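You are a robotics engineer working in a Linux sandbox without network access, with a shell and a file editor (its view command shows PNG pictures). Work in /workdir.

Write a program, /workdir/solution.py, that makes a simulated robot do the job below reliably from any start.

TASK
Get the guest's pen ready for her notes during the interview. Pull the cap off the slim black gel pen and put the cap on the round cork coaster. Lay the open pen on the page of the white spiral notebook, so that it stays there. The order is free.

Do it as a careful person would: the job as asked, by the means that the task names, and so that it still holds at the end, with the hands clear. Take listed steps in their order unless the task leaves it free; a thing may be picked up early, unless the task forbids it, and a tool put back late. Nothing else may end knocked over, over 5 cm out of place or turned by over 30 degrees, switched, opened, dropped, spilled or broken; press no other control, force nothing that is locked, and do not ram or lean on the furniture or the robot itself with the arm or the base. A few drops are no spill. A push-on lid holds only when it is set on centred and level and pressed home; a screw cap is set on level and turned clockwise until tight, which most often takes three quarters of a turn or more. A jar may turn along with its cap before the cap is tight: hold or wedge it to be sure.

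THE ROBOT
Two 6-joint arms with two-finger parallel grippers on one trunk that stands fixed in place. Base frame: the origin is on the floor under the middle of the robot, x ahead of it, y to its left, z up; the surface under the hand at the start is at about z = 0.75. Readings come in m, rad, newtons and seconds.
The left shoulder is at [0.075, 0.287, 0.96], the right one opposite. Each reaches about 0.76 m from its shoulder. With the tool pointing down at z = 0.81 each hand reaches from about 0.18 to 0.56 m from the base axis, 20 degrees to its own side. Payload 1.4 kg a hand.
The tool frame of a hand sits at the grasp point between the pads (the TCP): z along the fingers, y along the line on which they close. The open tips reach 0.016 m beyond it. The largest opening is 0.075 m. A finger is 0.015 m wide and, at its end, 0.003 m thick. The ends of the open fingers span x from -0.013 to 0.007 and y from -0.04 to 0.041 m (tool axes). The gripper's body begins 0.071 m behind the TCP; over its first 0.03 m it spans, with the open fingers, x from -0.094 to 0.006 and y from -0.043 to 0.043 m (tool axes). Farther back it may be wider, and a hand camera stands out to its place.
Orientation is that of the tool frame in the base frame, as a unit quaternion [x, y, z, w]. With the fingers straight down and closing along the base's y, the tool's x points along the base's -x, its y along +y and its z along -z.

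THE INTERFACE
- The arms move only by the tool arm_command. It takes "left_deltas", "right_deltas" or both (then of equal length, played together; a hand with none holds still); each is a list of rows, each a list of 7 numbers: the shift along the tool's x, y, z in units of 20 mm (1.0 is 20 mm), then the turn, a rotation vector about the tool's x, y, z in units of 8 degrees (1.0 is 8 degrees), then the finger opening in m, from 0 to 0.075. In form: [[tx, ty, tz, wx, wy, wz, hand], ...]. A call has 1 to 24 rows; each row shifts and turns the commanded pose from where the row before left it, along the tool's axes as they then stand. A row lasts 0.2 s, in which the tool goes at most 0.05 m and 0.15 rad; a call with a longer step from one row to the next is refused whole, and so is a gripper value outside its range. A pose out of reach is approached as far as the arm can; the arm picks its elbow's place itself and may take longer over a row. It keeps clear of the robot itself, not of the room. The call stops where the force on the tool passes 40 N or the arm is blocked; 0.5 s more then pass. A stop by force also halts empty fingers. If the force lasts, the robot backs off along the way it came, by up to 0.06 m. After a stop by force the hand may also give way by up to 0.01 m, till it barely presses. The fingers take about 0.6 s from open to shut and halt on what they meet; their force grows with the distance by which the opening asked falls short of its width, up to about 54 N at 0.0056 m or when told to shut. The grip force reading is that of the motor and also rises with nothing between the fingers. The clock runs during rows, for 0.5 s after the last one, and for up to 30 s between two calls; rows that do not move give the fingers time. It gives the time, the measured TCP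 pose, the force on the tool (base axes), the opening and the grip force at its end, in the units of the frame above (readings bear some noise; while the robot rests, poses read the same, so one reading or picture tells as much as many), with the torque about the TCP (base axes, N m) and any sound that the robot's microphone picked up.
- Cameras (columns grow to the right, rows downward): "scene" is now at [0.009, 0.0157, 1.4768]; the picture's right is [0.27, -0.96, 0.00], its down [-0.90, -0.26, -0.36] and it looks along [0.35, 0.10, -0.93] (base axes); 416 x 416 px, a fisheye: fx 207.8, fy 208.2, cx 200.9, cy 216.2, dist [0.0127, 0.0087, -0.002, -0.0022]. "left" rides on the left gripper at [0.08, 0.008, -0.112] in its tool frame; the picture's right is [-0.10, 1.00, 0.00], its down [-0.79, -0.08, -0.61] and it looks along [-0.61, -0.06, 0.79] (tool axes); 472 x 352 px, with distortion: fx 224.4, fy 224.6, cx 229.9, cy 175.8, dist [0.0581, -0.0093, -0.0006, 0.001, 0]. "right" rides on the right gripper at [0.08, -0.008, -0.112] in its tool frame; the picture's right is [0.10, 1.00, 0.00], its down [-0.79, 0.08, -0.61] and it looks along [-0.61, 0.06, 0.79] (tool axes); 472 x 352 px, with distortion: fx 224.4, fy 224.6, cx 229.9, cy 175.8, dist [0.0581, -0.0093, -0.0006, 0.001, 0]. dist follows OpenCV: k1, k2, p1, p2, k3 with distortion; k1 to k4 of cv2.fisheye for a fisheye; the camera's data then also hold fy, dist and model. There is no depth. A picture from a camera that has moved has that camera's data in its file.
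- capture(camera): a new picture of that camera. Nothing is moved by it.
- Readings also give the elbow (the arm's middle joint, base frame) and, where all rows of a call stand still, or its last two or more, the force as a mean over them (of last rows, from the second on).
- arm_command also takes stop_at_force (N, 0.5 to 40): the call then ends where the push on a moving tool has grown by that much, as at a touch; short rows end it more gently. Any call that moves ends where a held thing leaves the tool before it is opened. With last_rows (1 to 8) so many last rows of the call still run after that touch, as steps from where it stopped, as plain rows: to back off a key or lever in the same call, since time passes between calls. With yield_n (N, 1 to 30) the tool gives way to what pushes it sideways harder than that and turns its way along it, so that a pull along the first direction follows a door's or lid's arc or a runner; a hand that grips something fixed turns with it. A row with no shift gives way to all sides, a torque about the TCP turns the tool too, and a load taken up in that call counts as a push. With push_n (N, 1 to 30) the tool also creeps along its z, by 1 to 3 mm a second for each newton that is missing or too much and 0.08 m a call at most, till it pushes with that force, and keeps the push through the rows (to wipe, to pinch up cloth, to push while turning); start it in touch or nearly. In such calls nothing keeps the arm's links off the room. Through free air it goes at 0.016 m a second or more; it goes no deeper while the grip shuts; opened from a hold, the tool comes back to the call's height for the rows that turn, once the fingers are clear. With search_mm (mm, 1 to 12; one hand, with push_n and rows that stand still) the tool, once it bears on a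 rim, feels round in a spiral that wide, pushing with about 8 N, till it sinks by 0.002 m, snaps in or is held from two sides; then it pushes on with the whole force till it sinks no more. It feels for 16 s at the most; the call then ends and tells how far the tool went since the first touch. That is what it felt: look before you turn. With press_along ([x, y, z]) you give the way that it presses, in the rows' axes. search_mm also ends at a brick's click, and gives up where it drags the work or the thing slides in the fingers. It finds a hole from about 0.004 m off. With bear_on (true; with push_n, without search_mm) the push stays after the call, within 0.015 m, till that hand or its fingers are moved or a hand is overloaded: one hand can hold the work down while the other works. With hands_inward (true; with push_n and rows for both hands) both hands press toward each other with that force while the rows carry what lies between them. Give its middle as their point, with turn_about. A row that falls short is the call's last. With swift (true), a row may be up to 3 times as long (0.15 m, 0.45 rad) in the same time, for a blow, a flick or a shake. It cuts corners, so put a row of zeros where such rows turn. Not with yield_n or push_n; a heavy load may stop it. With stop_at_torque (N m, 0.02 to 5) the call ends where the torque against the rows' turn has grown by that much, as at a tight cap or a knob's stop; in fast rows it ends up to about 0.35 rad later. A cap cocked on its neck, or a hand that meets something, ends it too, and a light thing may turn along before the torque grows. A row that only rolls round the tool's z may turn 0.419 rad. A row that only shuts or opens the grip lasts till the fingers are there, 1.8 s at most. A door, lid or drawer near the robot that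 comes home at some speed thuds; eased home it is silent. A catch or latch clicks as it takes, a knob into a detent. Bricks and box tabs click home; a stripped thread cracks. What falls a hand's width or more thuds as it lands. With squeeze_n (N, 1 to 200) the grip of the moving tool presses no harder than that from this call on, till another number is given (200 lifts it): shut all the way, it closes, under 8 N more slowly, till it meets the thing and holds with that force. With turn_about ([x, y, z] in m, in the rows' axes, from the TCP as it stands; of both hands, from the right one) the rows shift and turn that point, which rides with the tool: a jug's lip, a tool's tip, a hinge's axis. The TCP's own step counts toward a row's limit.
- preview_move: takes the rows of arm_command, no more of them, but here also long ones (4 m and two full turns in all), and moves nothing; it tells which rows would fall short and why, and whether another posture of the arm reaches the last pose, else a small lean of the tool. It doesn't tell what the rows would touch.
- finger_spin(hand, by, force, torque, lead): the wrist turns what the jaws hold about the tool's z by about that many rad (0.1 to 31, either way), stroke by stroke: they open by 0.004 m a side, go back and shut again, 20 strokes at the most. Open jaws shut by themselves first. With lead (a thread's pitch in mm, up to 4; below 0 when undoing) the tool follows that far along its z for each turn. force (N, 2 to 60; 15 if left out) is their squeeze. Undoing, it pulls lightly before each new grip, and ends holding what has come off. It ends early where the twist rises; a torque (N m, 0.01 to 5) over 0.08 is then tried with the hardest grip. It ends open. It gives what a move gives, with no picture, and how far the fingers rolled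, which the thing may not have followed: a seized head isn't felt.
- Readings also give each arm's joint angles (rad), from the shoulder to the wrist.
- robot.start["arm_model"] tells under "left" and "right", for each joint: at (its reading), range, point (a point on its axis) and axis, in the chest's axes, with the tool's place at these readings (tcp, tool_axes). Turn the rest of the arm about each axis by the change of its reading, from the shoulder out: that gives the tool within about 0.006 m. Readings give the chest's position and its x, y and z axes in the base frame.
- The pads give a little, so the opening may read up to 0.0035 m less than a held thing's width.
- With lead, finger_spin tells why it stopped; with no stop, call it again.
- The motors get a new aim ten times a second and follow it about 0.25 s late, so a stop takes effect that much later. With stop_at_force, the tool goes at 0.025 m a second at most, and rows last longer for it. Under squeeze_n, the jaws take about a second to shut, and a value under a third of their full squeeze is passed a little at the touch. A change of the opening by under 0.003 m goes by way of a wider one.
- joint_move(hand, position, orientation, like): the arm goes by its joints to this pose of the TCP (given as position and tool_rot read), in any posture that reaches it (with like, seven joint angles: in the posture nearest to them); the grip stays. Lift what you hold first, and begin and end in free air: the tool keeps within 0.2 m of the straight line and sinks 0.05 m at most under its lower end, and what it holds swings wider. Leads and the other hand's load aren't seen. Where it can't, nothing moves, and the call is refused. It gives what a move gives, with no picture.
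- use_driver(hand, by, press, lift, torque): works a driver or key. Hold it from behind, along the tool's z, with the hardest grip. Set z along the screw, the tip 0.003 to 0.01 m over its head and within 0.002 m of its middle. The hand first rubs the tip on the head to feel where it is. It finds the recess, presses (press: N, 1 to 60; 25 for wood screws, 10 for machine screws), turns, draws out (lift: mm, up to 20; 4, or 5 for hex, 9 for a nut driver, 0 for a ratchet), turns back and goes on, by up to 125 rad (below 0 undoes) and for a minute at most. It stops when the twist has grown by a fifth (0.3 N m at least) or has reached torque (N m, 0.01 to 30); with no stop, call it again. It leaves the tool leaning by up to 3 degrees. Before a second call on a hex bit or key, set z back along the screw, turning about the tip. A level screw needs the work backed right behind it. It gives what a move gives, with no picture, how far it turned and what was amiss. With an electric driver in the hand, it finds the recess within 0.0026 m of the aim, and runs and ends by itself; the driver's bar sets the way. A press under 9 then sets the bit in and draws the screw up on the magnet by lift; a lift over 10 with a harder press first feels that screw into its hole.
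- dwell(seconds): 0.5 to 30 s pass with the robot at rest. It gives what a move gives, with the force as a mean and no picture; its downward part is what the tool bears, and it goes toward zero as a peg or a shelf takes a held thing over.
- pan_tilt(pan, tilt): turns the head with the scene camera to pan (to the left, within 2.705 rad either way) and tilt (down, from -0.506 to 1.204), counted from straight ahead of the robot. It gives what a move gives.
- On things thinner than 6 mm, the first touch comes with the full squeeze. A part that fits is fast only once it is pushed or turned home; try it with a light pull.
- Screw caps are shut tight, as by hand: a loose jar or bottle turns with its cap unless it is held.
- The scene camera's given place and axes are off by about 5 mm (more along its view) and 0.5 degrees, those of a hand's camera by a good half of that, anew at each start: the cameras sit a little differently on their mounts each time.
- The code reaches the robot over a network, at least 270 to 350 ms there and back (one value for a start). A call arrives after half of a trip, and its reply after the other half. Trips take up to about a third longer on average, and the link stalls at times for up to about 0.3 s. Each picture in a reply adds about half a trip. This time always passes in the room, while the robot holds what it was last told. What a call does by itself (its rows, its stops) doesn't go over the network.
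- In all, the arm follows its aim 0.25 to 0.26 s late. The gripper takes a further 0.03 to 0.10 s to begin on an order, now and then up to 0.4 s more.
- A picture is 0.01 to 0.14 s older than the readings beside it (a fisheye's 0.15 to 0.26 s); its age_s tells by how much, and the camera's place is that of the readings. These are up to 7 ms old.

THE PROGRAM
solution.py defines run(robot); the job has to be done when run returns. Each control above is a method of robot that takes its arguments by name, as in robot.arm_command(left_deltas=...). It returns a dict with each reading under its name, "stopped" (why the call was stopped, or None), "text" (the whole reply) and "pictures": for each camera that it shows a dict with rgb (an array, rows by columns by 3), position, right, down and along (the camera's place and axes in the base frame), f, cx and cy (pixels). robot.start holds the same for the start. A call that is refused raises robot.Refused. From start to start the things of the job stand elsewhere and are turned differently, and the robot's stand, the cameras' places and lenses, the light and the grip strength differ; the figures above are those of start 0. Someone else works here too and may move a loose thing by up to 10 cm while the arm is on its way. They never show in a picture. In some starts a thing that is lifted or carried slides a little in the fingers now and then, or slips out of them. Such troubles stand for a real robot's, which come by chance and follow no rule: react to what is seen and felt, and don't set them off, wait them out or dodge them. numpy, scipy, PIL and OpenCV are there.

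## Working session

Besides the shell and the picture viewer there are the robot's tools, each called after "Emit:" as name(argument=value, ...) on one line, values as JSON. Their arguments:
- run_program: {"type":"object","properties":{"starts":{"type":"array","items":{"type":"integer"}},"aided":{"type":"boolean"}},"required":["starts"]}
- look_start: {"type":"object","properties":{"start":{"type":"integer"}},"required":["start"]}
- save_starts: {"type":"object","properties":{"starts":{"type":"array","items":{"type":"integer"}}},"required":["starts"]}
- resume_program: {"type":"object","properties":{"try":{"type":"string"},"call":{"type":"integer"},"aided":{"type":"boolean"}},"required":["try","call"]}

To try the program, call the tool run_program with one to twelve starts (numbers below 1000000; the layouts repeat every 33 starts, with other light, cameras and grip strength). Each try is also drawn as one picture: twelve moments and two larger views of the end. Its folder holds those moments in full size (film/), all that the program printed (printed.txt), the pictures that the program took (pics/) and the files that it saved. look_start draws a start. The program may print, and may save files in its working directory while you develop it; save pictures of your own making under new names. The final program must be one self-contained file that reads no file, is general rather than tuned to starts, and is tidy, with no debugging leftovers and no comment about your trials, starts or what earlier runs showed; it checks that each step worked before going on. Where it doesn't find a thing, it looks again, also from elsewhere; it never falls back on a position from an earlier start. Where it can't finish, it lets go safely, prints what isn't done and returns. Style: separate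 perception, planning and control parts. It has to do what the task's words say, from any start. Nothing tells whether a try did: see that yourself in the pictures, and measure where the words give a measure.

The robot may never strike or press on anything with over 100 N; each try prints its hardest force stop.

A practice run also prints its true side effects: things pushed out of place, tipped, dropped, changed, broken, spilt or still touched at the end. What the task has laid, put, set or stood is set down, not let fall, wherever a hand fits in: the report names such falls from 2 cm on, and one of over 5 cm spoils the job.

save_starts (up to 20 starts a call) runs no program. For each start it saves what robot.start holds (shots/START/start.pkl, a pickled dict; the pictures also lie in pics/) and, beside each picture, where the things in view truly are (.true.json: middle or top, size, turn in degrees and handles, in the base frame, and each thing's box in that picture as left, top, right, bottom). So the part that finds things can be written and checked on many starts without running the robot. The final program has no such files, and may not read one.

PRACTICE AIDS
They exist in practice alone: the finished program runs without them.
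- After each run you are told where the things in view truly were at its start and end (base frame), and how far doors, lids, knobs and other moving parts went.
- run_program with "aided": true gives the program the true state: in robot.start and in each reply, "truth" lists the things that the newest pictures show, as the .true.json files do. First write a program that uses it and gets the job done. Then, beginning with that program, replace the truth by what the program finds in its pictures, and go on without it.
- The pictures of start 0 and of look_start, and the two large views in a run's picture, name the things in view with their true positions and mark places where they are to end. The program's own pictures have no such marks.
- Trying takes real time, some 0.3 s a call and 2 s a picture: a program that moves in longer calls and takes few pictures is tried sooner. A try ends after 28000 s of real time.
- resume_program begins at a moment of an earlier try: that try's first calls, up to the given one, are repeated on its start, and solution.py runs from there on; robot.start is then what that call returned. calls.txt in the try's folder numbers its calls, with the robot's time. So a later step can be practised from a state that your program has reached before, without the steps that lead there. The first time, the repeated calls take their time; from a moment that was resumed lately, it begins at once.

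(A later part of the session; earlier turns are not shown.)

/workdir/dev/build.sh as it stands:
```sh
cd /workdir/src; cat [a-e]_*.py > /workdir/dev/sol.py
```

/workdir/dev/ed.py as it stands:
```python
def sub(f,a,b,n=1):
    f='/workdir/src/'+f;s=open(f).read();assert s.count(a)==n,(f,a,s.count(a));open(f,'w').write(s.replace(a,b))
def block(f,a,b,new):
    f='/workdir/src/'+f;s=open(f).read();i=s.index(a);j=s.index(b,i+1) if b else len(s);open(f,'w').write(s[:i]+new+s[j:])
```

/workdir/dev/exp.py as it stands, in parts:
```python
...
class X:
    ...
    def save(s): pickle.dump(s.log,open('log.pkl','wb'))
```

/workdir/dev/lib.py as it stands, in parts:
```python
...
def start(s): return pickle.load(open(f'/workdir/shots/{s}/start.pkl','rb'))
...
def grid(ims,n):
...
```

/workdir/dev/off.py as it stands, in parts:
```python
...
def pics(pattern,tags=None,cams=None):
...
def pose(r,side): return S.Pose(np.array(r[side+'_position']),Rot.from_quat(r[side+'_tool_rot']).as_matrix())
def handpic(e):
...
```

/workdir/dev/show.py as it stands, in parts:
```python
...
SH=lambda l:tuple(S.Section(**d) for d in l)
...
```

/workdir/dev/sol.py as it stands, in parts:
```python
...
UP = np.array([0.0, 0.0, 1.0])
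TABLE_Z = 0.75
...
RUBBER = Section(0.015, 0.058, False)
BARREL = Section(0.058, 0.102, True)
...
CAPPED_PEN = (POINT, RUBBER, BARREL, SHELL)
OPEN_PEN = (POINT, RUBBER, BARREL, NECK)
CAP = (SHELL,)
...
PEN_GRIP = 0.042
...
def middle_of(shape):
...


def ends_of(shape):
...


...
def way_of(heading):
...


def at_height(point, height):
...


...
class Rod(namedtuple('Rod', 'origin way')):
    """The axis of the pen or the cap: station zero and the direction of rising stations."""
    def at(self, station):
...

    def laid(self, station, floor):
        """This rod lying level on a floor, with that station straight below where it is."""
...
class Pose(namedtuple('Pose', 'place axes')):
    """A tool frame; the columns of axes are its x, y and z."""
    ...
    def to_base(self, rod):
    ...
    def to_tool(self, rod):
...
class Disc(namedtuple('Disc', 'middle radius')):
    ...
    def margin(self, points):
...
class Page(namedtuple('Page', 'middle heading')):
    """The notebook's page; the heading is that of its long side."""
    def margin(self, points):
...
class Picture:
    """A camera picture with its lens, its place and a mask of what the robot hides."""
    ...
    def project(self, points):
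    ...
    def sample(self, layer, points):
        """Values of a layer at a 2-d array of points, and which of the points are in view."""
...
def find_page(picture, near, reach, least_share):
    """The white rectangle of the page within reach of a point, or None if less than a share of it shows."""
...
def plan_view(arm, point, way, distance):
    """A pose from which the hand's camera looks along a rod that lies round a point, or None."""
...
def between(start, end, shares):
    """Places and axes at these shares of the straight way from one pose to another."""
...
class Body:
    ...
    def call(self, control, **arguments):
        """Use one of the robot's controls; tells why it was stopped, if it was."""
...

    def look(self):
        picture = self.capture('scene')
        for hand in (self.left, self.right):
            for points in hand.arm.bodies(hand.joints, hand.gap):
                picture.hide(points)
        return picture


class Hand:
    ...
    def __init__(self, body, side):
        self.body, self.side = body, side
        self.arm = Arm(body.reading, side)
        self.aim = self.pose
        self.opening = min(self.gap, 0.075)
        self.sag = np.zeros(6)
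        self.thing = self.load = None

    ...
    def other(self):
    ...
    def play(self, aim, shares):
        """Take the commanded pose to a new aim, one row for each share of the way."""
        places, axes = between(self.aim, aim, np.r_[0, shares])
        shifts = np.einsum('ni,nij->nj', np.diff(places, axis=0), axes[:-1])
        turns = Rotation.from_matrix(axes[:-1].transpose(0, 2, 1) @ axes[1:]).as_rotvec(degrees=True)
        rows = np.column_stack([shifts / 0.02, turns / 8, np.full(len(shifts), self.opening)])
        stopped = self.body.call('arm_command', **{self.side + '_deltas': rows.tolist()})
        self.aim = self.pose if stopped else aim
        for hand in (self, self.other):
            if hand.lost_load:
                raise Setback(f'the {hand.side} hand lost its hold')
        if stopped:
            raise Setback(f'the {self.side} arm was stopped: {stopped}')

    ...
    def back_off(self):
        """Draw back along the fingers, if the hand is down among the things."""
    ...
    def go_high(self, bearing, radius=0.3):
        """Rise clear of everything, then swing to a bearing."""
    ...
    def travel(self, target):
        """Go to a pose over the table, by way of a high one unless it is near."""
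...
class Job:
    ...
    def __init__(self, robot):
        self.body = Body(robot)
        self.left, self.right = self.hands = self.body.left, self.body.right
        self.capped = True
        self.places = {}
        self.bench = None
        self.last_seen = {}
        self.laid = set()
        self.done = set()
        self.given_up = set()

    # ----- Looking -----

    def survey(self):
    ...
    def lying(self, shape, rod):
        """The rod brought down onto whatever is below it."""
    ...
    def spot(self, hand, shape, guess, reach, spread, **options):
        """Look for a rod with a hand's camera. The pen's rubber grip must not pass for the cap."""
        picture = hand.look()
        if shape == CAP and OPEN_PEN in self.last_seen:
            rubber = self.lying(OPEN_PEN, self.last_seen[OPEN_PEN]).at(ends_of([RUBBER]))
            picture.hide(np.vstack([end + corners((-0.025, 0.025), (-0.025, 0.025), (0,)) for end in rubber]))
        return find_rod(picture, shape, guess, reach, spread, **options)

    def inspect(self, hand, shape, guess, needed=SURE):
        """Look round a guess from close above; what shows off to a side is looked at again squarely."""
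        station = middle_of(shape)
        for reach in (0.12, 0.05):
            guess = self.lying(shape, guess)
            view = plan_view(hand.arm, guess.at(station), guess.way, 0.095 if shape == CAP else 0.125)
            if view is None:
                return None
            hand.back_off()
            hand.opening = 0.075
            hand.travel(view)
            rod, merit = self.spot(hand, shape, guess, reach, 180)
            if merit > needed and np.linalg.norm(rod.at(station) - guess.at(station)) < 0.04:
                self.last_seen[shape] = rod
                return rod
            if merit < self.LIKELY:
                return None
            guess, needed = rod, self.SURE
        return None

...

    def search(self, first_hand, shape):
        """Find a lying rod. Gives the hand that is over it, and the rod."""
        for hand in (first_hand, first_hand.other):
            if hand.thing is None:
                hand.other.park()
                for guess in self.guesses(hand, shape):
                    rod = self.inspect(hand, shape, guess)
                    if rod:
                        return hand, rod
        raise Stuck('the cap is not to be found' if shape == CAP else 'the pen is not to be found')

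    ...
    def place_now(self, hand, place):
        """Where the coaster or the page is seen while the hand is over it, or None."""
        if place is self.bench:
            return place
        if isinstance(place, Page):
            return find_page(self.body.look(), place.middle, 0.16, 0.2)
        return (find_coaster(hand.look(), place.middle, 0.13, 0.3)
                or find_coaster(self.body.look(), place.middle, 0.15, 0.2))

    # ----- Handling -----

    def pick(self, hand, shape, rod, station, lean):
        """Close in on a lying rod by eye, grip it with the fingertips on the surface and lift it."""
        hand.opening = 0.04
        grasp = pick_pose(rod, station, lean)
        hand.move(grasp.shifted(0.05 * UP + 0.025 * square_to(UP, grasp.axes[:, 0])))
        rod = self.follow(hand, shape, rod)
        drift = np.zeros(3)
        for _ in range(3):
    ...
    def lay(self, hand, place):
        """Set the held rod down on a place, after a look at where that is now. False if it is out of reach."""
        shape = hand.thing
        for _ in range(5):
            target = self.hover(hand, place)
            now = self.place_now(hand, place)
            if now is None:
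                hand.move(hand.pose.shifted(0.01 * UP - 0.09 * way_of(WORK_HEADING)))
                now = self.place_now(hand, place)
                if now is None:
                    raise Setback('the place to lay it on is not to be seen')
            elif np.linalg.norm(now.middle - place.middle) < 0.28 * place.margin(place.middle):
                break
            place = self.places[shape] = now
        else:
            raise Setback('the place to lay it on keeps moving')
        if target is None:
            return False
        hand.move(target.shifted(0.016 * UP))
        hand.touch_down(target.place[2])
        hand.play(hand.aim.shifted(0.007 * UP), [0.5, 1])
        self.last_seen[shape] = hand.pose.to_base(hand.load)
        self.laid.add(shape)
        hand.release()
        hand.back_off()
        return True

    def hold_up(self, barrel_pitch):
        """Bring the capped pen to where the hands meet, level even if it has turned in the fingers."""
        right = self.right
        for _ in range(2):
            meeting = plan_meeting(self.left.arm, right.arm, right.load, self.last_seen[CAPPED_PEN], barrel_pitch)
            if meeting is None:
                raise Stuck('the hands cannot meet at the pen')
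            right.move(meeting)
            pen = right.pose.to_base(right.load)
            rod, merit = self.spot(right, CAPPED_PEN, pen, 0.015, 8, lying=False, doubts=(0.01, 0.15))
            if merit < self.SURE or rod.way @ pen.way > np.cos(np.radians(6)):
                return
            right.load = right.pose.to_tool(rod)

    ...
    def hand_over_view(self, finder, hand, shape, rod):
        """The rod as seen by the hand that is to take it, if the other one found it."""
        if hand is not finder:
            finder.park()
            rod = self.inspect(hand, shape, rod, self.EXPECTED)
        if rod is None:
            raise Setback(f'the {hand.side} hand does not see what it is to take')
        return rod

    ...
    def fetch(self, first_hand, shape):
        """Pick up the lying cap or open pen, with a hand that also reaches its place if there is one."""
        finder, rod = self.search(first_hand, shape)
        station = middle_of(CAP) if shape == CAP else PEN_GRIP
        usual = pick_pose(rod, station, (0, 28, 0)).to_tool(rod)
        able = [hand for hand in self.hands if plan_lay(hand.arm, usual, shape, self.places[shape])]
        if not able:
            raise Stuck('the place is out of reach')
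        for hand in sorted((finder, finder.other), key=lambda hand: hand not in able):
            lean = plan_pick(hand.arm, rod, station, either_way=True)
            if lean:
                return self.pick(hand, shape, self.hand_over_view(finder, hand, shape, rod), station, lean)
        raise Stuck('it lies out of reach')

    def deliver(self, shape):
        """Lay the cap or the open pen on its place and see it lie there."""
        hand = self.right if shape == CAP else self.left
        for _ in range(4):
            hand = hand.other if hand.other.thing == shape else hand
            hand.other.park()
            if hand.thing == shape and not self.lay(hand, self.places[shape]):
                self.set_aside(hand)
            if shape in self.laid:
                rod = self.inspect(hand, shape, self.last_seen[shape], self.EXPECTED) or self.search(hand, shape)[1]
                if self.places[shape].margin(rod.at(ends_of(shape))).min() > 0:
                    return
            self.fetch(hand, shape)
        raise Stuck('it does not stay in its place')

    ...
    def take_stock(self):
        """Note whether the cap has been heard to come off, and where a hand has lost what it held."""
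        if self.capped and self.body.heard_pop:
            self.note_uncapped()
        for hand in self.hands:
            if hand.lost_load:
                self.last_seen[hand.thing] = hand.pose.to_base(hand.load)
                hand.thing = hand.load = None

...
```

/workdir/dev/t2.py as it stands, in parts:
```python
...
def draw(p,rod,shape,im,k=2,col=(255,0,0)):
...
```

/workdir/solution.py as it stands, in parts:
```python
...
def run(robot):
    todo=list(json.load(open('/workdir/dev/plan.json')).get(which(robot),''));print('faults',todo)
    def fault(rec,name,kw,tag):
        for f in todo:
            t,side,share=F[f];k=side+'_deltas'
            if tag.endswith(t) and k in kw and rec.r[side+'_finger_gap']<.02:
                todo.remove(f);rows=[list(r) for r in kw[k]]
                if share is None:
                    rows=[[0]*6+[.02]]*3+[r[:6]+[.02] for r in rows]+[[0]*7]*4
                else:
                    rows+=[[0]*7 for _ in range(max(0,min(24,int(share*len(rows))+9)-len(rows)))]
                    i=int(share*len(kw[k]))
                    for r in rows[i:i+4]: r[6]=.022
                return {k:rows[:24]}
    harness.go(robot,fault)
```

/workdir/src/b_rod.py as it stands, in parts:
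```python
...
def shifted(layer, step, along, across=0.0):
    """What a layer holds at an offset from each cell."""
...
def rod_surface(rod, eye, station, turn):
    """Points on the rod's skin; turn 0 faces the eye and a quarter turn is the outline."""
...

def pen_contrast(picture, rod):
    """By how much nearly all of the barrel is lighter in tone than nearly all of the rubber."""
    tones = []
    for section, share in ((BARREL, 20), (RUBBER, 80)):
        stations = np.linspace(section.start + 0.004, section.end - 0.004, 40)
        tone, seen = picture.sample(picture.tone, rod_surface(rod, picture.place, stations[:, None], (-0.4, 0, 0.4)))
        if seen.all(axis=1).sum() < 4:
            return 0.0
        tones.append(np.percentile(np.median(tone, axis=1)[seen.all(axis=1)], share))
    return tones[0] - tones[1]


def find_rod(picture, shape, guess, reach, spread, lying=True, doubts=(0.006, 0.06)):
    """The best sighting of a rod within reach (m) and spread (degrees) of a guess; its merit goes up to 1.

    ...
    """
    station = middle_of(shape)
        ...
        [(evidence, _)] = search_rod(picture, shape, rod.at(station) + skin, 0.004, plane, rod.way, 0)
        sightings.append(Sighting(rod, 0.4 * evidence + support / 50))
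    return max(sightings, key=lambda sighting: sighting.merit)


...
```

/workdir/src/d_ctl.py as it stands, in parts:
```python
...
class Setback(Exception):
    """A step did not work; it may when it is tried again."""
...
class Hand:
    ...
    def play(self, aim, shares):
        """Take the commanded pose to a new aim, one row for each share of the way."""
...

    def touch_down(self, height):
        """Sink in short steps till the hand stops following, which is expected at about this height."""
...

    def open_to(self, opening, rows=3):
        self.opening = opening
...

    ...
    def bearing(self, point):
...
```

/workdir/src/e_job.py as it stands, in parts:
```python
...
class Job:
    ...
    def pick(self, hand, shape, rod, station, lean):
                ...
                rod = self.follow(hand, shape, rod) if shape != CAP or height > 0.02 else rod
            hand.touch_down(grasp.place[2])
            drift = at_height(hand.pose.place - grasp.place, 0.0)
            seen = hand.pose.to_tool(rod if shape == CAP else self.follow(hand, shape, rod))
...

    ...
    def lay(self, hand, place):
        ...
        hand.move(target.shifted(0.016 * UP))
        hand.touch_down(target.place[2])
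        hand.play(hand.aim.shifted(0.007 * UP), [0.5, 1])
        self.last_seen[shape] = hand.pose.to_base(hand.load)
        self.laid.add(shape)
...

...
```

```bash
cd /workdir; python dev/tr.py 012_start24 47:58 "pen cap,coaster"; python dev/tr.py 012_start24 69:79 "pen cap"; python - <<'E'
import sys;sys.path.insert(0,'dev')
from off import *
L=pickle.load(open('runs/012_start24/log.pkl','rb'))
for e in L:
    if e['n'] in (27,28,29,41,47,49,51,57) and 'pic' not in e:
        A=pose(e['r'],'right').axes;print(e['n'],e['tag'],'p%.0f r%.0f'%(np.degrees(np.arcsin(-A[2,0])),np.degrees(np.arcsin(A[2,1]))),e['T']['pen cap']['tilt'],e.get('target',[0]*4)[3])
    if 'pic' in e and e['n']<65:
        for n,a,k,v in e['found']:
            if n=='find_coaster': print(e['n'],v['middle'])
            if n=='find_rod' and len(a[0])==1: print(e['n'],S.Rod(**v['rod']).at(np.array([.102,.144])))
E
python dev/stats.py '012*' | cut -c1-200
```

```text
47 r hover/move (661,-355) 806.6 e(0,1,0) g12.4 F-0 el0.75 cap(659,-353,803) ter(635,-353,753) 
49 r hover/move (625,-350) 797.5 e(-2,-0,-7) g12.4 F-1 el0.72 cap(621,-351,791) ter(635,-353,753) 
51 r lay/move (625,-350) 792.3 e(-2,-0,2) g12.4 F-1 el0.76 cap(621,-351,786) ter(635,-353,753) 
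52 r lay/touch_down (626,-351) 791.0  g12.4 F1 el0.78 cap(624,-351,785) ter(635,-353,753) 
53 r lay/touch_down (627,-351) 789.1  g12.4 F0 el0.79 cap(624,-351,783) ter(635,-353,753) 
54 r lay/touch_down (628,-351) 789.0  g12.4 F1 el0.79 cap(625,-351,783) ter(635,-353,753) 
55 r lay/touch_down (630,-351) 789.0  g12.4 F2 el0.79 cap(627,-351,783) ter(635,-353,753) 
56 r lay/touch_down (630,-352) 789.1  g12.4 F0 el0.79 cap(627,-351,783) ter(635,-353,753) 
57 r deliver/lay (626,-352) 789.3  g12.4 F-1 el0.78 cap(623,-351,783) ter(635,-353,753) 
58 r release/open_to (627,-352) 790.2  g17.5 F0 el0.77 cap(613,-347,762) ter(635,-353,753) 
69 r pick/move (587,-339) 788.0 e(1,1,2) g39.6 F1 el1.01 cap(613,-347,762) 
70 r pick/touch_down (590,-339) 786.6  g39.6 F0 el1.01 cap(613,-347,762) 
71 r pick/touch_down (590,-340) 781.3  g39.6 F1 el1.01 cap(613,-347,762) 
72 r pick/touch_down (591,-340) 778.3  g39.6 F2 el1.01 cap(613,-347,762) 
73 r pick/touch_down (593,-341) 776.5  g39.6 F2 el1.01 cap(613,-347,762) 
74 r pick/touch_down (592,-341) 772.5  g39.6 F1 el1.03 cap(613,-347,762) 
75 r pick/touch_down (591,-341) 768.0  g39.6 F2 el1.03 cap(613,-347,762) 
76 r pick/touch_down (592,-341) 767.0  g39.6 F2 el1.03 cap(613,-347,762) 
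77 r pick/touch_down (593,-341) 766.7  g39.6 F4 el1.03 cap(614,-347,762) 
78 r pick/touch_down (593,-341) 767.1  g39.6 F3 el1.03 cap(615,-347,762) 
79 r pick/move (580,-339) 797.0 e(0,0,-4) g39.6 F-1 el1.07 cap(615,-347,762) 
6 [ 0.659 -0.353  0.756]
27 uncap/hold_up/move p11 r45 90 [ 0.001 -0.003  0.001 -0.003 -0.     0.002]
29 uncap/take_barrel/travel/go_high/move p11 r45 90 [ 0.001 -0.    -0.001 -0.001  0.001 -0.   ]
41 make_room/move p11 r45 90 [ 0.    -0.001  0.001 -0.    -0.     0.001]
47 deliver_both/deliver/lay/hover/move p27 r15 79 [-0.001 -0.    -0.     0.001 -0.001  0.   ]
48 [ 0.623 -0.349  0.756]
49 deliver_both/deliver/lay/hover/move p23 r-0 83 [-0.001 -0.003 -0.     0.001 -0.     0.001]
50 [ 0.625 -0.351  0.756]
51 deliver_both/deliver/lay/move p24 r-0 83 [-0.001 -0.003 -0.002  0.    -0.001  0.001]
57 deliver_both/deliver/lay p24 r-0 82 0
62 [[ 0.572 -0.33   0.762]
 [ 0.61  -0.347  0.762]]
64 [[ 0.572 -0.335  0.762]
 [ 0.611 -0.35   0.762]]
start22 r g12.6(2,2,1) l g9.9(1,-1,0) pen fall 10/10 r g9.8(0,0,0) cap fall 3/3 gues:82 insp:91,53,84,78,90 foll:70,55,67,66,71,58 hold:53 take:77,76 unca:58,63
start24 r g12.6(1,1,0) l g9.9(0,-2,1) cap fall 22/22 r g0.0(0,0,0) r g35.0(0,0,0) r g0.0(0,0,0) r g35.0(0,0,0) l g15.4(0,0,0) l g16.3(0,0,0) l g17.0(0,0,0) gues:88,48,40,34,49,38 insp:92,97,96,30,58,5
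start25 r g12.5(1,0,0) l g9.9(0,-1,0) cap fall 2/2 l g9.6(1,-6,1) pen fall 6/6 gues:84,36,67 insp:92,106,44,50,59,55,47,54,57,45,43,47,60,59,39,41,49,60,42,40,48,53,56,53,46,72,65 foll:69,51,68,66,36,
start27 r g12.5(-1,-1,0) r g9.4(-1,-2,0) l g9.8(0,-1,0) cap fall 3/3 pen fall 6/6 gues:85 insp:89,95,105,66 foll:66,54,66,69,62,50,67,65 hold:56 take:81,76 unca:66,66
start30 r g9.7(1,-3,2) l g9.7(0,0,0) pen fall -8/-8 r g9.7(2,2,3) l g9.7(0,0,-1) cap fall 6/6 pen fall 5/5 gues:84 insp:92,93,102,67 foll:68,47,67,67,70,56,65,65 hold:45,44 take:81,80,87,83 unca:56,58
start31 r g13.0(2,3,1) l g10.0(0,-1,0) pen fall 4/4 r g13.0(0,0,0) cap fall 1/1 gues:81 insp:90,53,74,93,95 foll:69,48,65,64,78,79 hold:49 take:76,75 unca:55,61
start32 r g12.5(1,2,1) r g9.7(0,0,0) l g9.7(0,-1,0) l g15.2(0,0,0) l g0.0(0,0,0) l g35.1(0,0,0) l g15.6(0,0,0) gues:83 insp:92,92,42,60,60,60,59,57,67,59,64,58,57 foll:70,54,66,65,69,52,64,64,58,53,48
```

```bash
cd /workdir; cat > dev/td.py <<'E'
from off import *
import sys
import matplotlib; matplotlib.use('Agg'); import matplotlib.pyplot as plt
E
python dev/td.py 2>&1 | tail -1; cat > dev/td.py <<'E'
from off import *
import sys
R=[]
for d in sorted(glob.glob('/workdir/runs/'+sys.argv[1])):
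    L=pickle.load(open(d+'/log.pkl','rb'));M=[e for e in L if 'pic' not in e]
    st=pickle.load(open('/workdir/shots/%s/start.pkl'%d.split('start')[-1],'rb'));aim={k:pose(st,k) for k in('left','right')};cur=None;prev=st
    for e in M:
        k='left' if 'left_deltas' in e['kw'] else 'right' if 'right_deltas' in e['kw'] else None
        if not k: continue
        if 'touch_down' in e['tag'] and cur is None: cur=[(prev[k+'_position'][2],aim[k].place[2],prev[k+'_wrist_force'][2])];R.append((d[-11:],e['n'],k,e['r'][k+'_joint angles'][3],cur))
        p,A=aim[k]
        for r in e['kw'][k+'_deltas']: p=p+A@np.array(r[:3])*.02;A=A@Rot.from_rotvec(np.array(r[3:6])*8,degrees=True).as_matrix()
        aim[k]=S.Pose(p,A);prev=e['r']
        if 'touch_down' in e['tag']: cur.append((e['r'][k+'_position'][2],p[2],e['r'][k+'_wrist_force'][2]))
        else: cur=None
T=[]
for d,n,k,el,c in R:
    if n>110: continue
    c=np.array(c)[:-1];lag=1000*(c[:,0]-c[:,1]);free=c[:,0]>c[-1,0]+.0012
    T.append((el,lag[0],lag[free].max() if free.any() else np.nan,lag[-1],c[free,2].max() if free.any() else np.nan,c[-1,2]))
    if lag[-1]<12 or c[-1,2]<3.2: print(d,n,k,np.round(T[-1],1))
T=np.array(T)
for a,b in((0,.8),(.8,1),(1,1.3),(1.3,3)):
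    m=(T[:,0]>=a)&(T[:,0]<b);print(a,m.sum(),*[n+str(np.nanpercentile(T[m,i+1],[0,50,100]).round(1)) for i,n in enumerate(['lag0','lagfree','lagend','Ffree','Fend'])])
E
python dev/td.py '01[0-2]*'
```

```text
ModuleNotFoundError: No module named 'matplotlib'
010_start26 66 left [ 0.7 -0.1  nan 11.1  nan  3.9]
011_start14 49 right [ 0.7  5.8  9.5 15.8  1.8  2.1]
011_start16 65 left [ 0.7  5.8  8.8 15.8  1.4  2. ]
011_start20 65 left [ 0.8  5.2 10.5 17.   2.1  2.8]
011_start21 69 left [ 0.7  5.6  5.6 13.3  1.6  1.6]
/011_start9 47 right [ 0.8  8.1  8.7 14.1  1.4  2.3]
012_start22 86 right [ 1.6  4.8  6.5 11.2  1.7  3.7]
012_start24 17 right [ 0.9  1.7  5.8 13.9  1.2  2.6]
012_start24 52 right [ 0.8 -3.  -0.3  9.7  0.7  2. ]
012_start27 86 left [ 0.8  6.1  7.5 14.   2.   2.6]
012_start31 51 left [ 0.9  5.8 12.7 19.   2.   2.6]
012_start32 36 right [ 1.  -0.4  0.6  7.6  1.6  4.5]
0 20 lag0[-3.   6.6 10.9] lagfree[-0.3  9.4 11.6] lagend[ 9.7 16.5 19.9] Ffree[0.7 1.7 2.5] Fend[1.6 4.  5.2]
0.8 24 lag0[ 0.5  6.5 10. ] lagfree[ 5.8  9.1 12.7] lagend[13.8 16.5 19.3] Ffree[1.2 1.8 2.7] Fend[2.6 4.8 5.6]
1 26 lag0[-0.4  7.3 58. ] lagfree[ 0.6  7.9 58.6] lagend[ 7.6 14.7 64.4] Ffree[1.1 2.  2.8] Fend[3.4 4.6 7.6]
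1.3 9 lag0[2.6 4.8 7.2] lagfree[3.9 6.5 7.5] lagend[11.2 13.8 15.5] Ffree[1.7 2.2 3.3] Fend[3.7 6.1 9.9]
```

```bash
cd /workdir; python - <<'E'
import sys;sys.path.insert(0,'dev')
from off import *
for d in sorted(glob.glob('runs/01[0-2]*')):
    L=pickle.load(open(d+'/log.pkl','rb'));prev=None
    for e in L:
        if 'pic' in e: continue
        r=e['r']
        if r['stopped'] or (prev and any(.005<prev[k+'_finger_gap']<.016 and r[k+'_finger_gap']<.003 for k in('left','right'))):
            print(d,e['n'],e['tag'][-30:],r['stopped'],'|',r['text'].split('\n')[0][:150],len(list(e['kw'].values())[0]))
        prev=r
E
python dev/tr.py 012_start32 24:37 "gel pen"
```

```text
runs/010_start23 28 uncap/hold_up/move stopped in row 9 (right hand): the held thing left the tool; the commanded pose is now the measured one | time: 66.1 17
runs/010_start7 26 uncap/fetch_by_cap/pick/move None | time: 59.4 9
runs/010_start7 46 uncap/fetch_by_cap/pick/move None | time: 94.7 9
runs/012_start22 41 make_room/move None | time: 94.4 10
runs/012_start24 42 make_room/hover/move None | time: 101.3 18
runs/012_start24 182 er_both/deliver/lay/hover/move stopped in row 8 (left hand): the held thing left the tool; the commanded pose is now the measured one | time: 413.8 15
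runs/012_start24 219 er_both/deliver/lay/hover/move stopped in row 9 (left hand): the held thing left the tool; the commanded pose is now the measured one | time: 471.8 13
runs/012_start24 302 er_both/deliver/lay/hover/move stopped in row 9 (left hand): the held thing left the tool; the commanded pose is now the measured one | time: 616.6 13
runs/012_start25 44 make_room/hover/move None | time: 106.5 18
runs/012_start27 27 uncap/hold_up/move None | time: 66.1 17
runs/012_start30 40 uncap/move None | time: 94.8 16
runs/012_start31 43 er_both/deliver/lay/hover/move None | time: 107.3 17
runs/012_start32 25 uncap/fetch_by_cap/pick/move stopped in row 9 (right hand): the held thing left the tool; the commanded pose is now the measured one | time: 57.3 9
runs/012_start32 59 make_room/move None | time: 130.6 10
runs/012_start32 64 make_room/hover/move None | time: 149.1 17
runs/012_start32 187 r_both/deliver/fetch/pick/move stopped in row 4 (left hand): the held thing left the tool; the commanded pose is now the measured one | time: 359.1 7
runs/012_start32 288 r_both/deliver/fetch/pick/move stopped in row 5 (left hand): the held thing left the tool; the commanded pose is now the measured one | time: 524.2 8
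24 r grip/open_to (589,-230) 770.1  g12.5 F5 el1.00 pen(521,-187,756) 
25 r pick/move (589,-229) 801.6  g0.0 F-0 el0.96 pen(521,-184,755) stopped in row 9 (right hand): the held thing left the tool; the comma
26 r back_off/open_to (589,-228) 801.7  g30.0 F0 el0.96 pen(521,-184,755) 
27 r back_off/move (574,-227) 870.1 e(1,-1,1) g30.0 F-2 el0.94 pen(521,-184,755) 
28 r travel/move (524,-187) 881.6 e(1,-0,2) g74.9 F-0 el0.85 pen(521,-184,755) 
30 r pick/move (562,-207) 813.6 e(-4,0,-2) g40.2 F1 el1.13 pen(521,-184,755) 
32 r pick/move (588,-223) 798.0 e(1,1,2) g40.2 F0 el0.99 pen(521,-184,755) 
34 r pick/move (590,-225) 779.3 e(1,-0,2) g40.2 F1 el1.00 pen(521,-184,755) 
36 r pick/touch_down (590,-225) 776.3  g40.2 F2 el1.00 pen(521,-184,755) 
37 r pick/touch_down (590,-225) 771.8  g40.2 F3 el1.01 pen(521,-184,755) 
```

```bash
cd /workdir; python dev/tr.py 012_start24 93:109 "pen cap,coaster"; python - <<'E'
import sys;sys.path.insert(0,'dev')
from show import *
ims=[]
for run,ns in (('012_start24',(64,66,68,92)),('012_start22',None),('012_start31',None)):
  for e in pics(run):
    if (ns and e['n'] in ns) or (not ns and 'follow' in e['tag'] and len(e['found'][0][1][0])==1):
        rod=S.Rod(**e['found'][0][3]['rod']);P=pose(e['r'],e['cam']);p=S.Picture(e['pic'])
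        print(run,e['n'],rod.at(.123),e['T']['pen cap']['centre'],P.place,P.to_tool(rod).at(.123),'p%.0f'%np.degrees(np.arcsin(-P.axes[2,0])))
        im=cv2.resize(e['pic']['rgb'],None,fx=2,fy=2,interpolation=cv2.INTER_CUBIC);draw(p,rod,S.CAP,im,2);c=(2*p.project(rod.at(.123))).astype(int);ims.append(im[max(0,c[1]-100):,c[0]-110:][:240,:220])
save(grid(ims,8),'m.png')
E
```

```text
93 r pick/move (590,-340) 787.7 e(1,0,2) g39.6 F1 el0.99 cap(615,-347,762) ter(637,-353,753) 
94 r pick/touch_down (589,-340) 782.1  g39.6 F1 el0.99 cap(615,-347,762) ter(637,-353,753) 
95 r pick/touch_down (590,-340) 779.7  g39.6 F1 el0.99 cap(615,-347,762) ter(637,-353,753) 
96 r pick/touch_down (592,-340) 776.5  g39.6 F2 el1.00 cap(615,-347,762) ter(637,-353,753) 
97 r pick/touch_down (590,-339) 770.4  g39.6 F2 el1.02 cap(615,-347,762) ter(637,-353,753) 
98 r pick/touch_down (590,-340) 768.0  g39.6 F2 el1.02 cap(615,-347,762) ter(637,-353,753) 
99 r pick/touch_down (591,-340) 765.8  g39.6 F2 el1.02 cap(615,-347,762) ter(637,-353,753) 
100 r pick/touch_down (592,-340) 765.5  g39.6 F4 el1.02 cap(617,-347,762) ter(639,-354,753) 
101 r pick/touch_down (594,-340) 765.2  g39.6 F4 el1.02 cap(618,-347,762) ter(640,-354,753) 
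102 r pick/touch_down (594,-340) 765.4  g39.6 F3 el1.02 cap(618,-347,762) ter(641,-354,753) 
103 r fetch/pick (595,-340) 765.8  g19.6 F4 el1.01 cap(618,-353,761) ter(643,-354,753) 
104 r grip/open_to (597,-339) 766.0  g0.0 F4 el1.02 cap(619,-356,761) ter(644,-358,753) 
105 r grip/open_to (595,-338) 765.3  g35.0 F3 el1.01 cap(618,-361,761) ter(643,-362,753) 
106 r back_off/move (573,-331) 826.0 e(-4,2,-6) g35.0 F-2 el1.09 cap(618,-361,761) ter(643,-362,753) 
107 r go_high/move (461,-324) 1032.1 e(2,-0,2) g35.0 F-2 el0.97 cap(618,-361,761) ter(643,-362,753) 
108 r go_high/move (287,-491) 1031.6 e(-3,2,2) g35.0 F-0 el1.41 cap(618,-361,761) ter(643,-362,753) 
109 l go_high/move (353,126) 1031.7 e(-1,-2,2) g74.7 F-4 el1.21 cap(618,-361,761) ter(643,-362,753) 
012_start24 64 [ 0.592 -0.342  0.762] [0.613, -0.347, 0.762] [ 0.572 -0.329  0.857] [-0.002 -0.004  0.098] p12
012_start24 66 [ 0.586 -0.339  0.762] [0.613, -0.347, 0.762] [ 0.561 -0.332  0.817] [-0.007  0.003  0.06 ] p18
012_start24 68 [ 0.589 -0.341  0.762] [0.613, -0.347, 0.762] [ 0.582 -0.337  0.805] [ 0.006 -0.002  0.043] p19
012_start24 92 [ 0.591 -0.341  0.762] [0.615, -0.347, 0.762] [ 0.587 -0.341  0.798] [0.008 0.001 0.035] p19
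012_start22 69 [ 0.588 -0.148  0.756] [0.593, -0.154, 0.755] [ 0.55  -0.137  0.81 ] [-0.017  0.001  0.065] p22
012_start22 71 [ 0.589 -0.152  0.756] [0.593, -0.154, 0.755] [ 0.586 -0.146  0.797] [ 0.011 -0.005  0.04 ] p22
012_start31 72 [ 0.567 -0.166  0.756] [0.575, -0.168, 0.756] [ 0.536 -0.16   0.813] [-0.016  0.001  0.063] p16
012_start31 74 [ 0.565 -0.166  0.756] [0.575, -0.168, 0.756] [ 0.566 -0.165  0.797] [ 0.012 -0.002  0.039] p16
```

View /workdir/m.png

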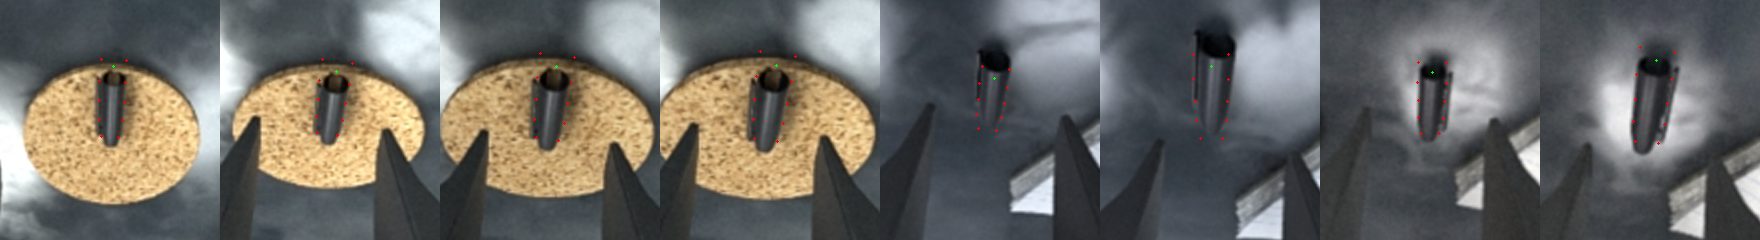

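```bash
cd /workdir/dev; python - <<'E'
from ed import *
block('d_ctl.py','    def touch_down','    def open_to','''    def touch_down(self, height, bearing):
        """Sink in short steps till the hand stops following, which is expected at about this height.

        Friction alone holds the hand back by up to 13 mm. The aim is left below it by the bearing.
        """
        step = 0.004
        heights = [self.pose.place[2]]
        while heights[-1] > height - 0.03:
            self.play(self.aim.shifted(-step * UP), [1, 1])
            heights.append(self.pose.place[2])
            lag = heights[-1] - self.aim.place[2]
            stalled = len(heights) > 2 and heights[-3] - heights[-1] < 0.5 * step
            if lag > (0.0155 if stalled else 0.024):
                self.play(self.aim.shifted((lag - bearing) * UP), [0.5, 1])
                return
        raise Setback(f'the {self.side} hand met nothing where the surface should be')

'''.replace('bearing','press'))
sub('e_job.py','hand.touch_down(grasp.place[2])','hand.touch_down(grasp.place[2], press=0.012)')
sub('e_job.py','''hand.touch_down(target.place[2])
        hand.play(hand.aim.shifted(0.007 * UP), [0.5, 1])
''','''hand.touch_down(target.place[2], press=0.003)
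''')
sub('e_job.py','drift = at_height(hand.pose.place - grasp.place, 0.0)','drift = (drift + at_height(hand.pose.place - grasp.place, 0.0)) / 2')
# contrast
block('b_rod.py','def pen_contrast','def find_rod','''def lack_of_contrast(picture, rod):
    """How far a supposed pen is from having all of its barrel clearly lighter than all of its rubber."""
    tones = []
    for section, share in ((BARREL, 20), (RUBBER, 80)):
        stations = np.linspace(section.start + 0.004, section.end - 0.004, 40)
        tone, seen = picture.sample(picture.tone, rod_surface(rod, picture.place, stations[:, None], (-0.4, 0, 0.4)))
        if seen.all(axis=1).sum() < 4:
            return 0.0
        tones.append(np.percentile(np.median(tone, axis=1)[seen.all(axis=1)], share))
    return max(0.0, 0.35 - (tones[0] - tones[1]))


''')
sub('b_rod.py','0.4 * evidence + support / 50))','0.4 * evidence + support / 50 - lack_of_contrast(picture, rod)))')
E
sh build.sh; cat > t7.py <<'E'
from show import *
from multiprocessing import Pool
def job(e):
    n,a,k,v=e['found'][0];sh=SH(a[0]);p=handpic(e)
    rod,m=S.find_rod(p,sh,S.Rod(**a[1]),*a[2:],**k);t=e['T']['gel pen']
    ok=np.linalg.norm((rod.at(.058)-t['centre'])[:2])<.045 and abs(rod.way@S.way_of(t['yaw']+90))>.9
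    inreach=np.linalg.norm((S.Rod(**a[1]).at(.06)-t['centre'])[:2])<a[2]
    pg=None
    if ok and t['centre'][2]>.765 and 'inspect' in e['tag']:
        nb=e['T']['spiral notebook'];q=S.find_page(p,np.array(nb['centre']),.16,.2);tp=S.Page(np.array(nb['centre']),nb['yaw']+90)
        pg=(round(1000*tp.margin(np.array(t['centre'])+np.outer([-.06,.06],S.way_of(t['yaw']+90))).min()),q and round(1000*q.margin(rod.at(S.ends_of(sh))).min()))
    return e['run'][1:3]+'_'+e['run'][9:]+':%d'%e['n'],e['tag'].split('/')[-2],bool(ok),bool(inreach),round(m,2),pg
if __name__=='__main__':
    E=[e for e in pics(sys.argv[1]) if e['found'] and e['found'][0][0]=='find_rod' and SH(e['found'][0][1][0])==S.OPEN_PEN and 'follow' not in e['tag']]
    R=Pool(4).map(job,E)
    print('true',sorted(r[4] for r in R if r[2]))
    print('false',sorted([(r[4],r[0]) for r in R if not r[2]])[-8:])
    print('missed',[(r[0],r[4]) for r in R if r[3] and not r[2]])
    print('page',[r[5] for r in R if r[5]])
E
python t7.py '01[0-2]*' | sed 's/np.float64//g'
```

```text
true [0.48, 0.49, 0.53, 0.53, 0.55, 0.56, 0.56, 0.57, 0.58, 0.64, 0.64, 0.64, 0.65, 0.65, 0.65, 0.65, 0.65, 0.65, 0.66, 0.66, 0.67, 0.67, 0.68, 0.72]
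false [(0.42, '12_32:71'), (0.43, '12_24:138'), (np.float32(0.43), '12_24:223'), (0.43, '12_24:285'), (0.44, '12_25:70'), (0.5, '12_24:136'), (0.51, '10_8:79'), (0.54, '10_8:77')]
missed [('10_8:77', 0.54), ('10_8:79', 0.51)]
page [(59, 62), (72, 69), (65, 25), (60, 24), (55, 47), (82, 66), (60, 25), (74, 68), (43, 62), (80, 79), (47, 66), (60, 65), (70, 61), (21, 13), (50, -88), (77, 72), (42, 17), (64, 74), (66, 39), (39, 42), (70, 65)]
```

```bash
cd /workdir; python - <<'E'
import sys;sys.path.insert(0,'dev')
from show import *
ims=[]
for run,ns in (('010_start8',(77,79,81)),('012_start24',(136,)),('011_start10',(76,))):
  for e in pics(run):
    if e['n'] in ns:
        n,a,k,v=e['found'][0];p=handpic(e);rod,m=S.find_rod(p,S.OPEN_PEN,S.Rod(**a[1]),*a[2:],**k)
        im=cv2.resize(e['pic']['rgb'],None,fx=2,fy=2,interpolation=cv2.INTER_CUBIC);draw(p,rod,S.OPEN_PEN,im,2);ims.append(im[:420,280:660])
save(grid(ims,5),'m.png')
E
```

```text
(no output)
```

View /workdir/m.png

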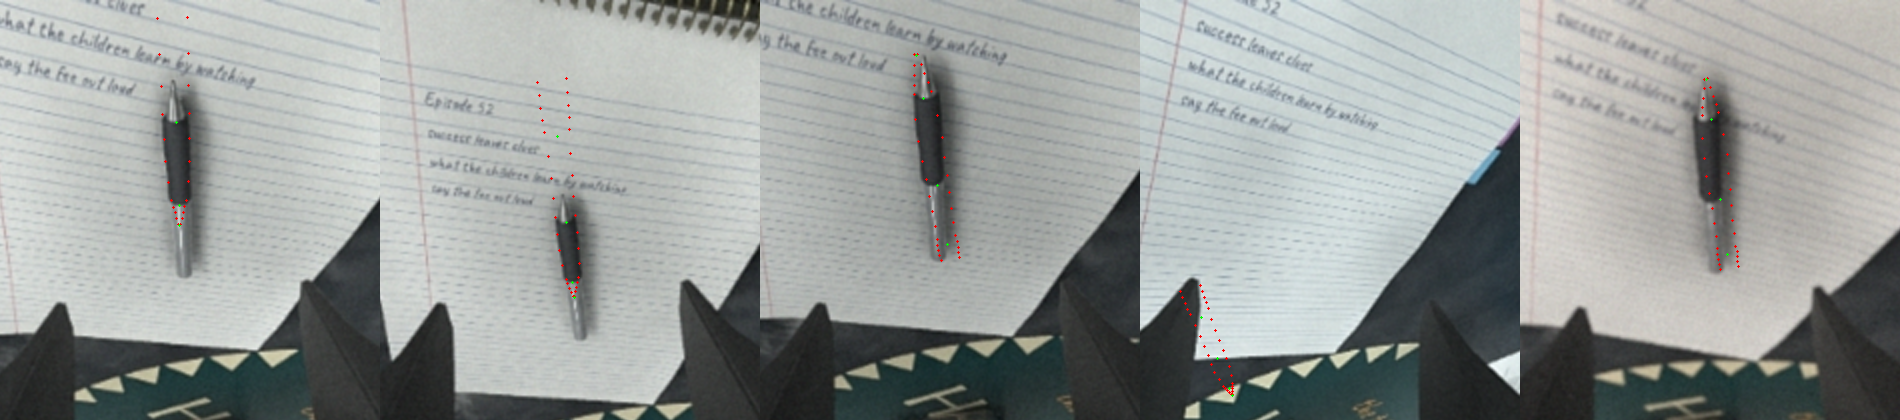

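```bash
cd /workdir/dev; python - <<'E'
from ed import *
block('e_job.py','    def inspect(','    def search(','''    def inspect(self, hand, shape, guess, expected=False):
        """Look round a guess from close above; what shows off to a side is looked at again squarely."""
        station = middle_of(shape)
        for reach in (0.12, 0.05):
            guess = self.lying(shape, guess)
            view = plan_view(hand.arm, guess.at(station), guess.way, 0.095 if shape == CAP else 0.125)
            if view is None:
                return None
            hand.back_off()
            hand.opening = 0.075
            hand.travel(view)
            rod, merit = self.spot(hand, shape, guess, reach, 40 if expected else 180)
            if (merit > (self.EXPECTED if expected else self.SURE)
                    and np.linalg.norm(rod.at(station) - guess.at(station)) < 0.04):
                self.trails[shape] = [rod]
                return rod
            if merit < self.LIKELY:
                return None
            guess, expected = rod, False
        return None

    def guesses(self, hand, shape):
        """Where a rod may lie: on its trail, round that, then what shows from high up all over the table."""
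        trail = self.trails.get(shape, [])
        yield from trail
        for last in trail[:1]:
            for heading in (180, 90, 0, -90):
                yield Rod(last.origin + 0.07 * way_of(heading), last.way)
        for bearing, radius in ((20, 0.33), (25, 0.42), (15, 0.22), (55, 0.3), (-15, 0.3)):
            hand.opening = 0.075
            hand.go_high(bearing, radius)
            way = way_of(hand.arm.inward * bearing)
            ahead = Rod(hand.arm.foot + (radius + 0.17 - middle_of(shape)) * way, way).laid(0, TABLE_Z)
            rod, merit = self.spot(hand, shape, ahead, 0.2, 180, doubts=(0.02, 0.06))
            if merit > (self.SURE if shape == CAP else self.LIKELY):
                yield rod

''')
sub('e_job.py','self.last_seen = {}','self.trails = {}')
sub('e_job.py','''OPEN_PEN in self.last_seen:
            rubber = self.lying(OPEN_PEN, self.last_seen[OPEN_PEN])''','''OPEN_PEN in self.trails:
            rubber = self.lying(OPEN_PEN, self.trails[OPEN_PEN][0])''')
sub('e_job.py','self.last_seen[shape] = hand.pose.to_base(hand.load)','self.trails[shape] = [hand.pose.to_base(hand.load)]')
sub('e_job.py','self.last_seen[CAPPED_PEN]','self.trails[CAPPED_PEN][0]')
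sub('e_job.py','self.inspect(hand, shape, rod, self.EXPECTED)','self.inspect(hand, shape, rod, expected=True)')
sub('e_job.py','self.last_seen[hand.thing] = hand.pose.to_base(hand.load)','self.trails[hand.thing] = hand.trail()')
sub('e_job.py','''            if shape in self.laid:
                rod = self.inspect(hand, shape, self.last_seen[shape], self.EXPECTED) or self.search(hand, shape)[1]
                if self.places[shape].margin(rod.at(ends_of(shape))).min() > 0:
                    return
''','''            if shape in self.laid and self.lies_in_place(hand, shape):
                return
''')
sub('e_job.py','''    # ----- Handling -----
''','''    def lies_in_place(self, hand, shape):
        """Whether the cap or the open pen, just let go, is seen within the rim of its place."""
        rod = self.inspect(hand, shape, self.trails[shape][0], expected=True)
        if rod is None:
            hand, rod = self.search(hand, shape)
        place = self.places[shape]
        if shape == CAP:
            place = self.place_now(hand, place) or place
        return place.margin(rod.at(ends_of(shape))).min() > -0.003

    # ----- Handling -----
''')
sub('e_job.py','station = middle_of(CAP) if shape == CAP else PEN_GRIP','station = next(self.cap_stations) if shape == CAP else PEN_GRIP')
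sub('e_job.py','''        self.given_up = set()
''','''        self.given_up = set()
        # The loose cap's ends look alike, and its open end gives no hold: each try takes it elsewhere.
        self.cap_stations = itertools.cycle((0.127, 0.117, 0.135))
''')
sub('d_ctl.py','''        self.aim = self.pose
        self.opening''','''        self.aim = self.came_from = self.pose
        self.opening''')
sub('d_ctl.py','''    def look(self):
        picture, pose''','''    def trail(self):
        """Where a lost load may have fallen: rods along the hand's last move, from its end backwards."""
        count = 1 + round(np.linalg.norm(self.pose.place - self.came_from.place) / 0.1)
        poses = zip(*between(self.pose, self.came_from, np.linspace(0, 1, count)))
        return [Pose(*pose).to_base(self.load) for pose in poses]

    def look(self):
        picture, pose''')
sub('d_ctl.py','''        stopped = self.body.call('arm_command',''','''        self.came_from, self.other.came_from = self.pose, self.other.pose
        stopped = self.body.call('arm_command',''')
import json
json.dump({'24':'B','25':'b','32':'AB','33':'f','34':'P','35':'A','36':'b','37':'C'},open('/workdir/dev/plan.json','w'))
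E
sh build.sh; grep -n last_seen sol.py; sed -i 's/self.trails = {}/self.trails = {}/' ../src/e_job.py; cat ../solution.py | head -3
```

```text
import sys,pickle,glob,json; sys.path.insert(0,'/workdir/dev')
import numpy as np, harness
def which(robot):
```

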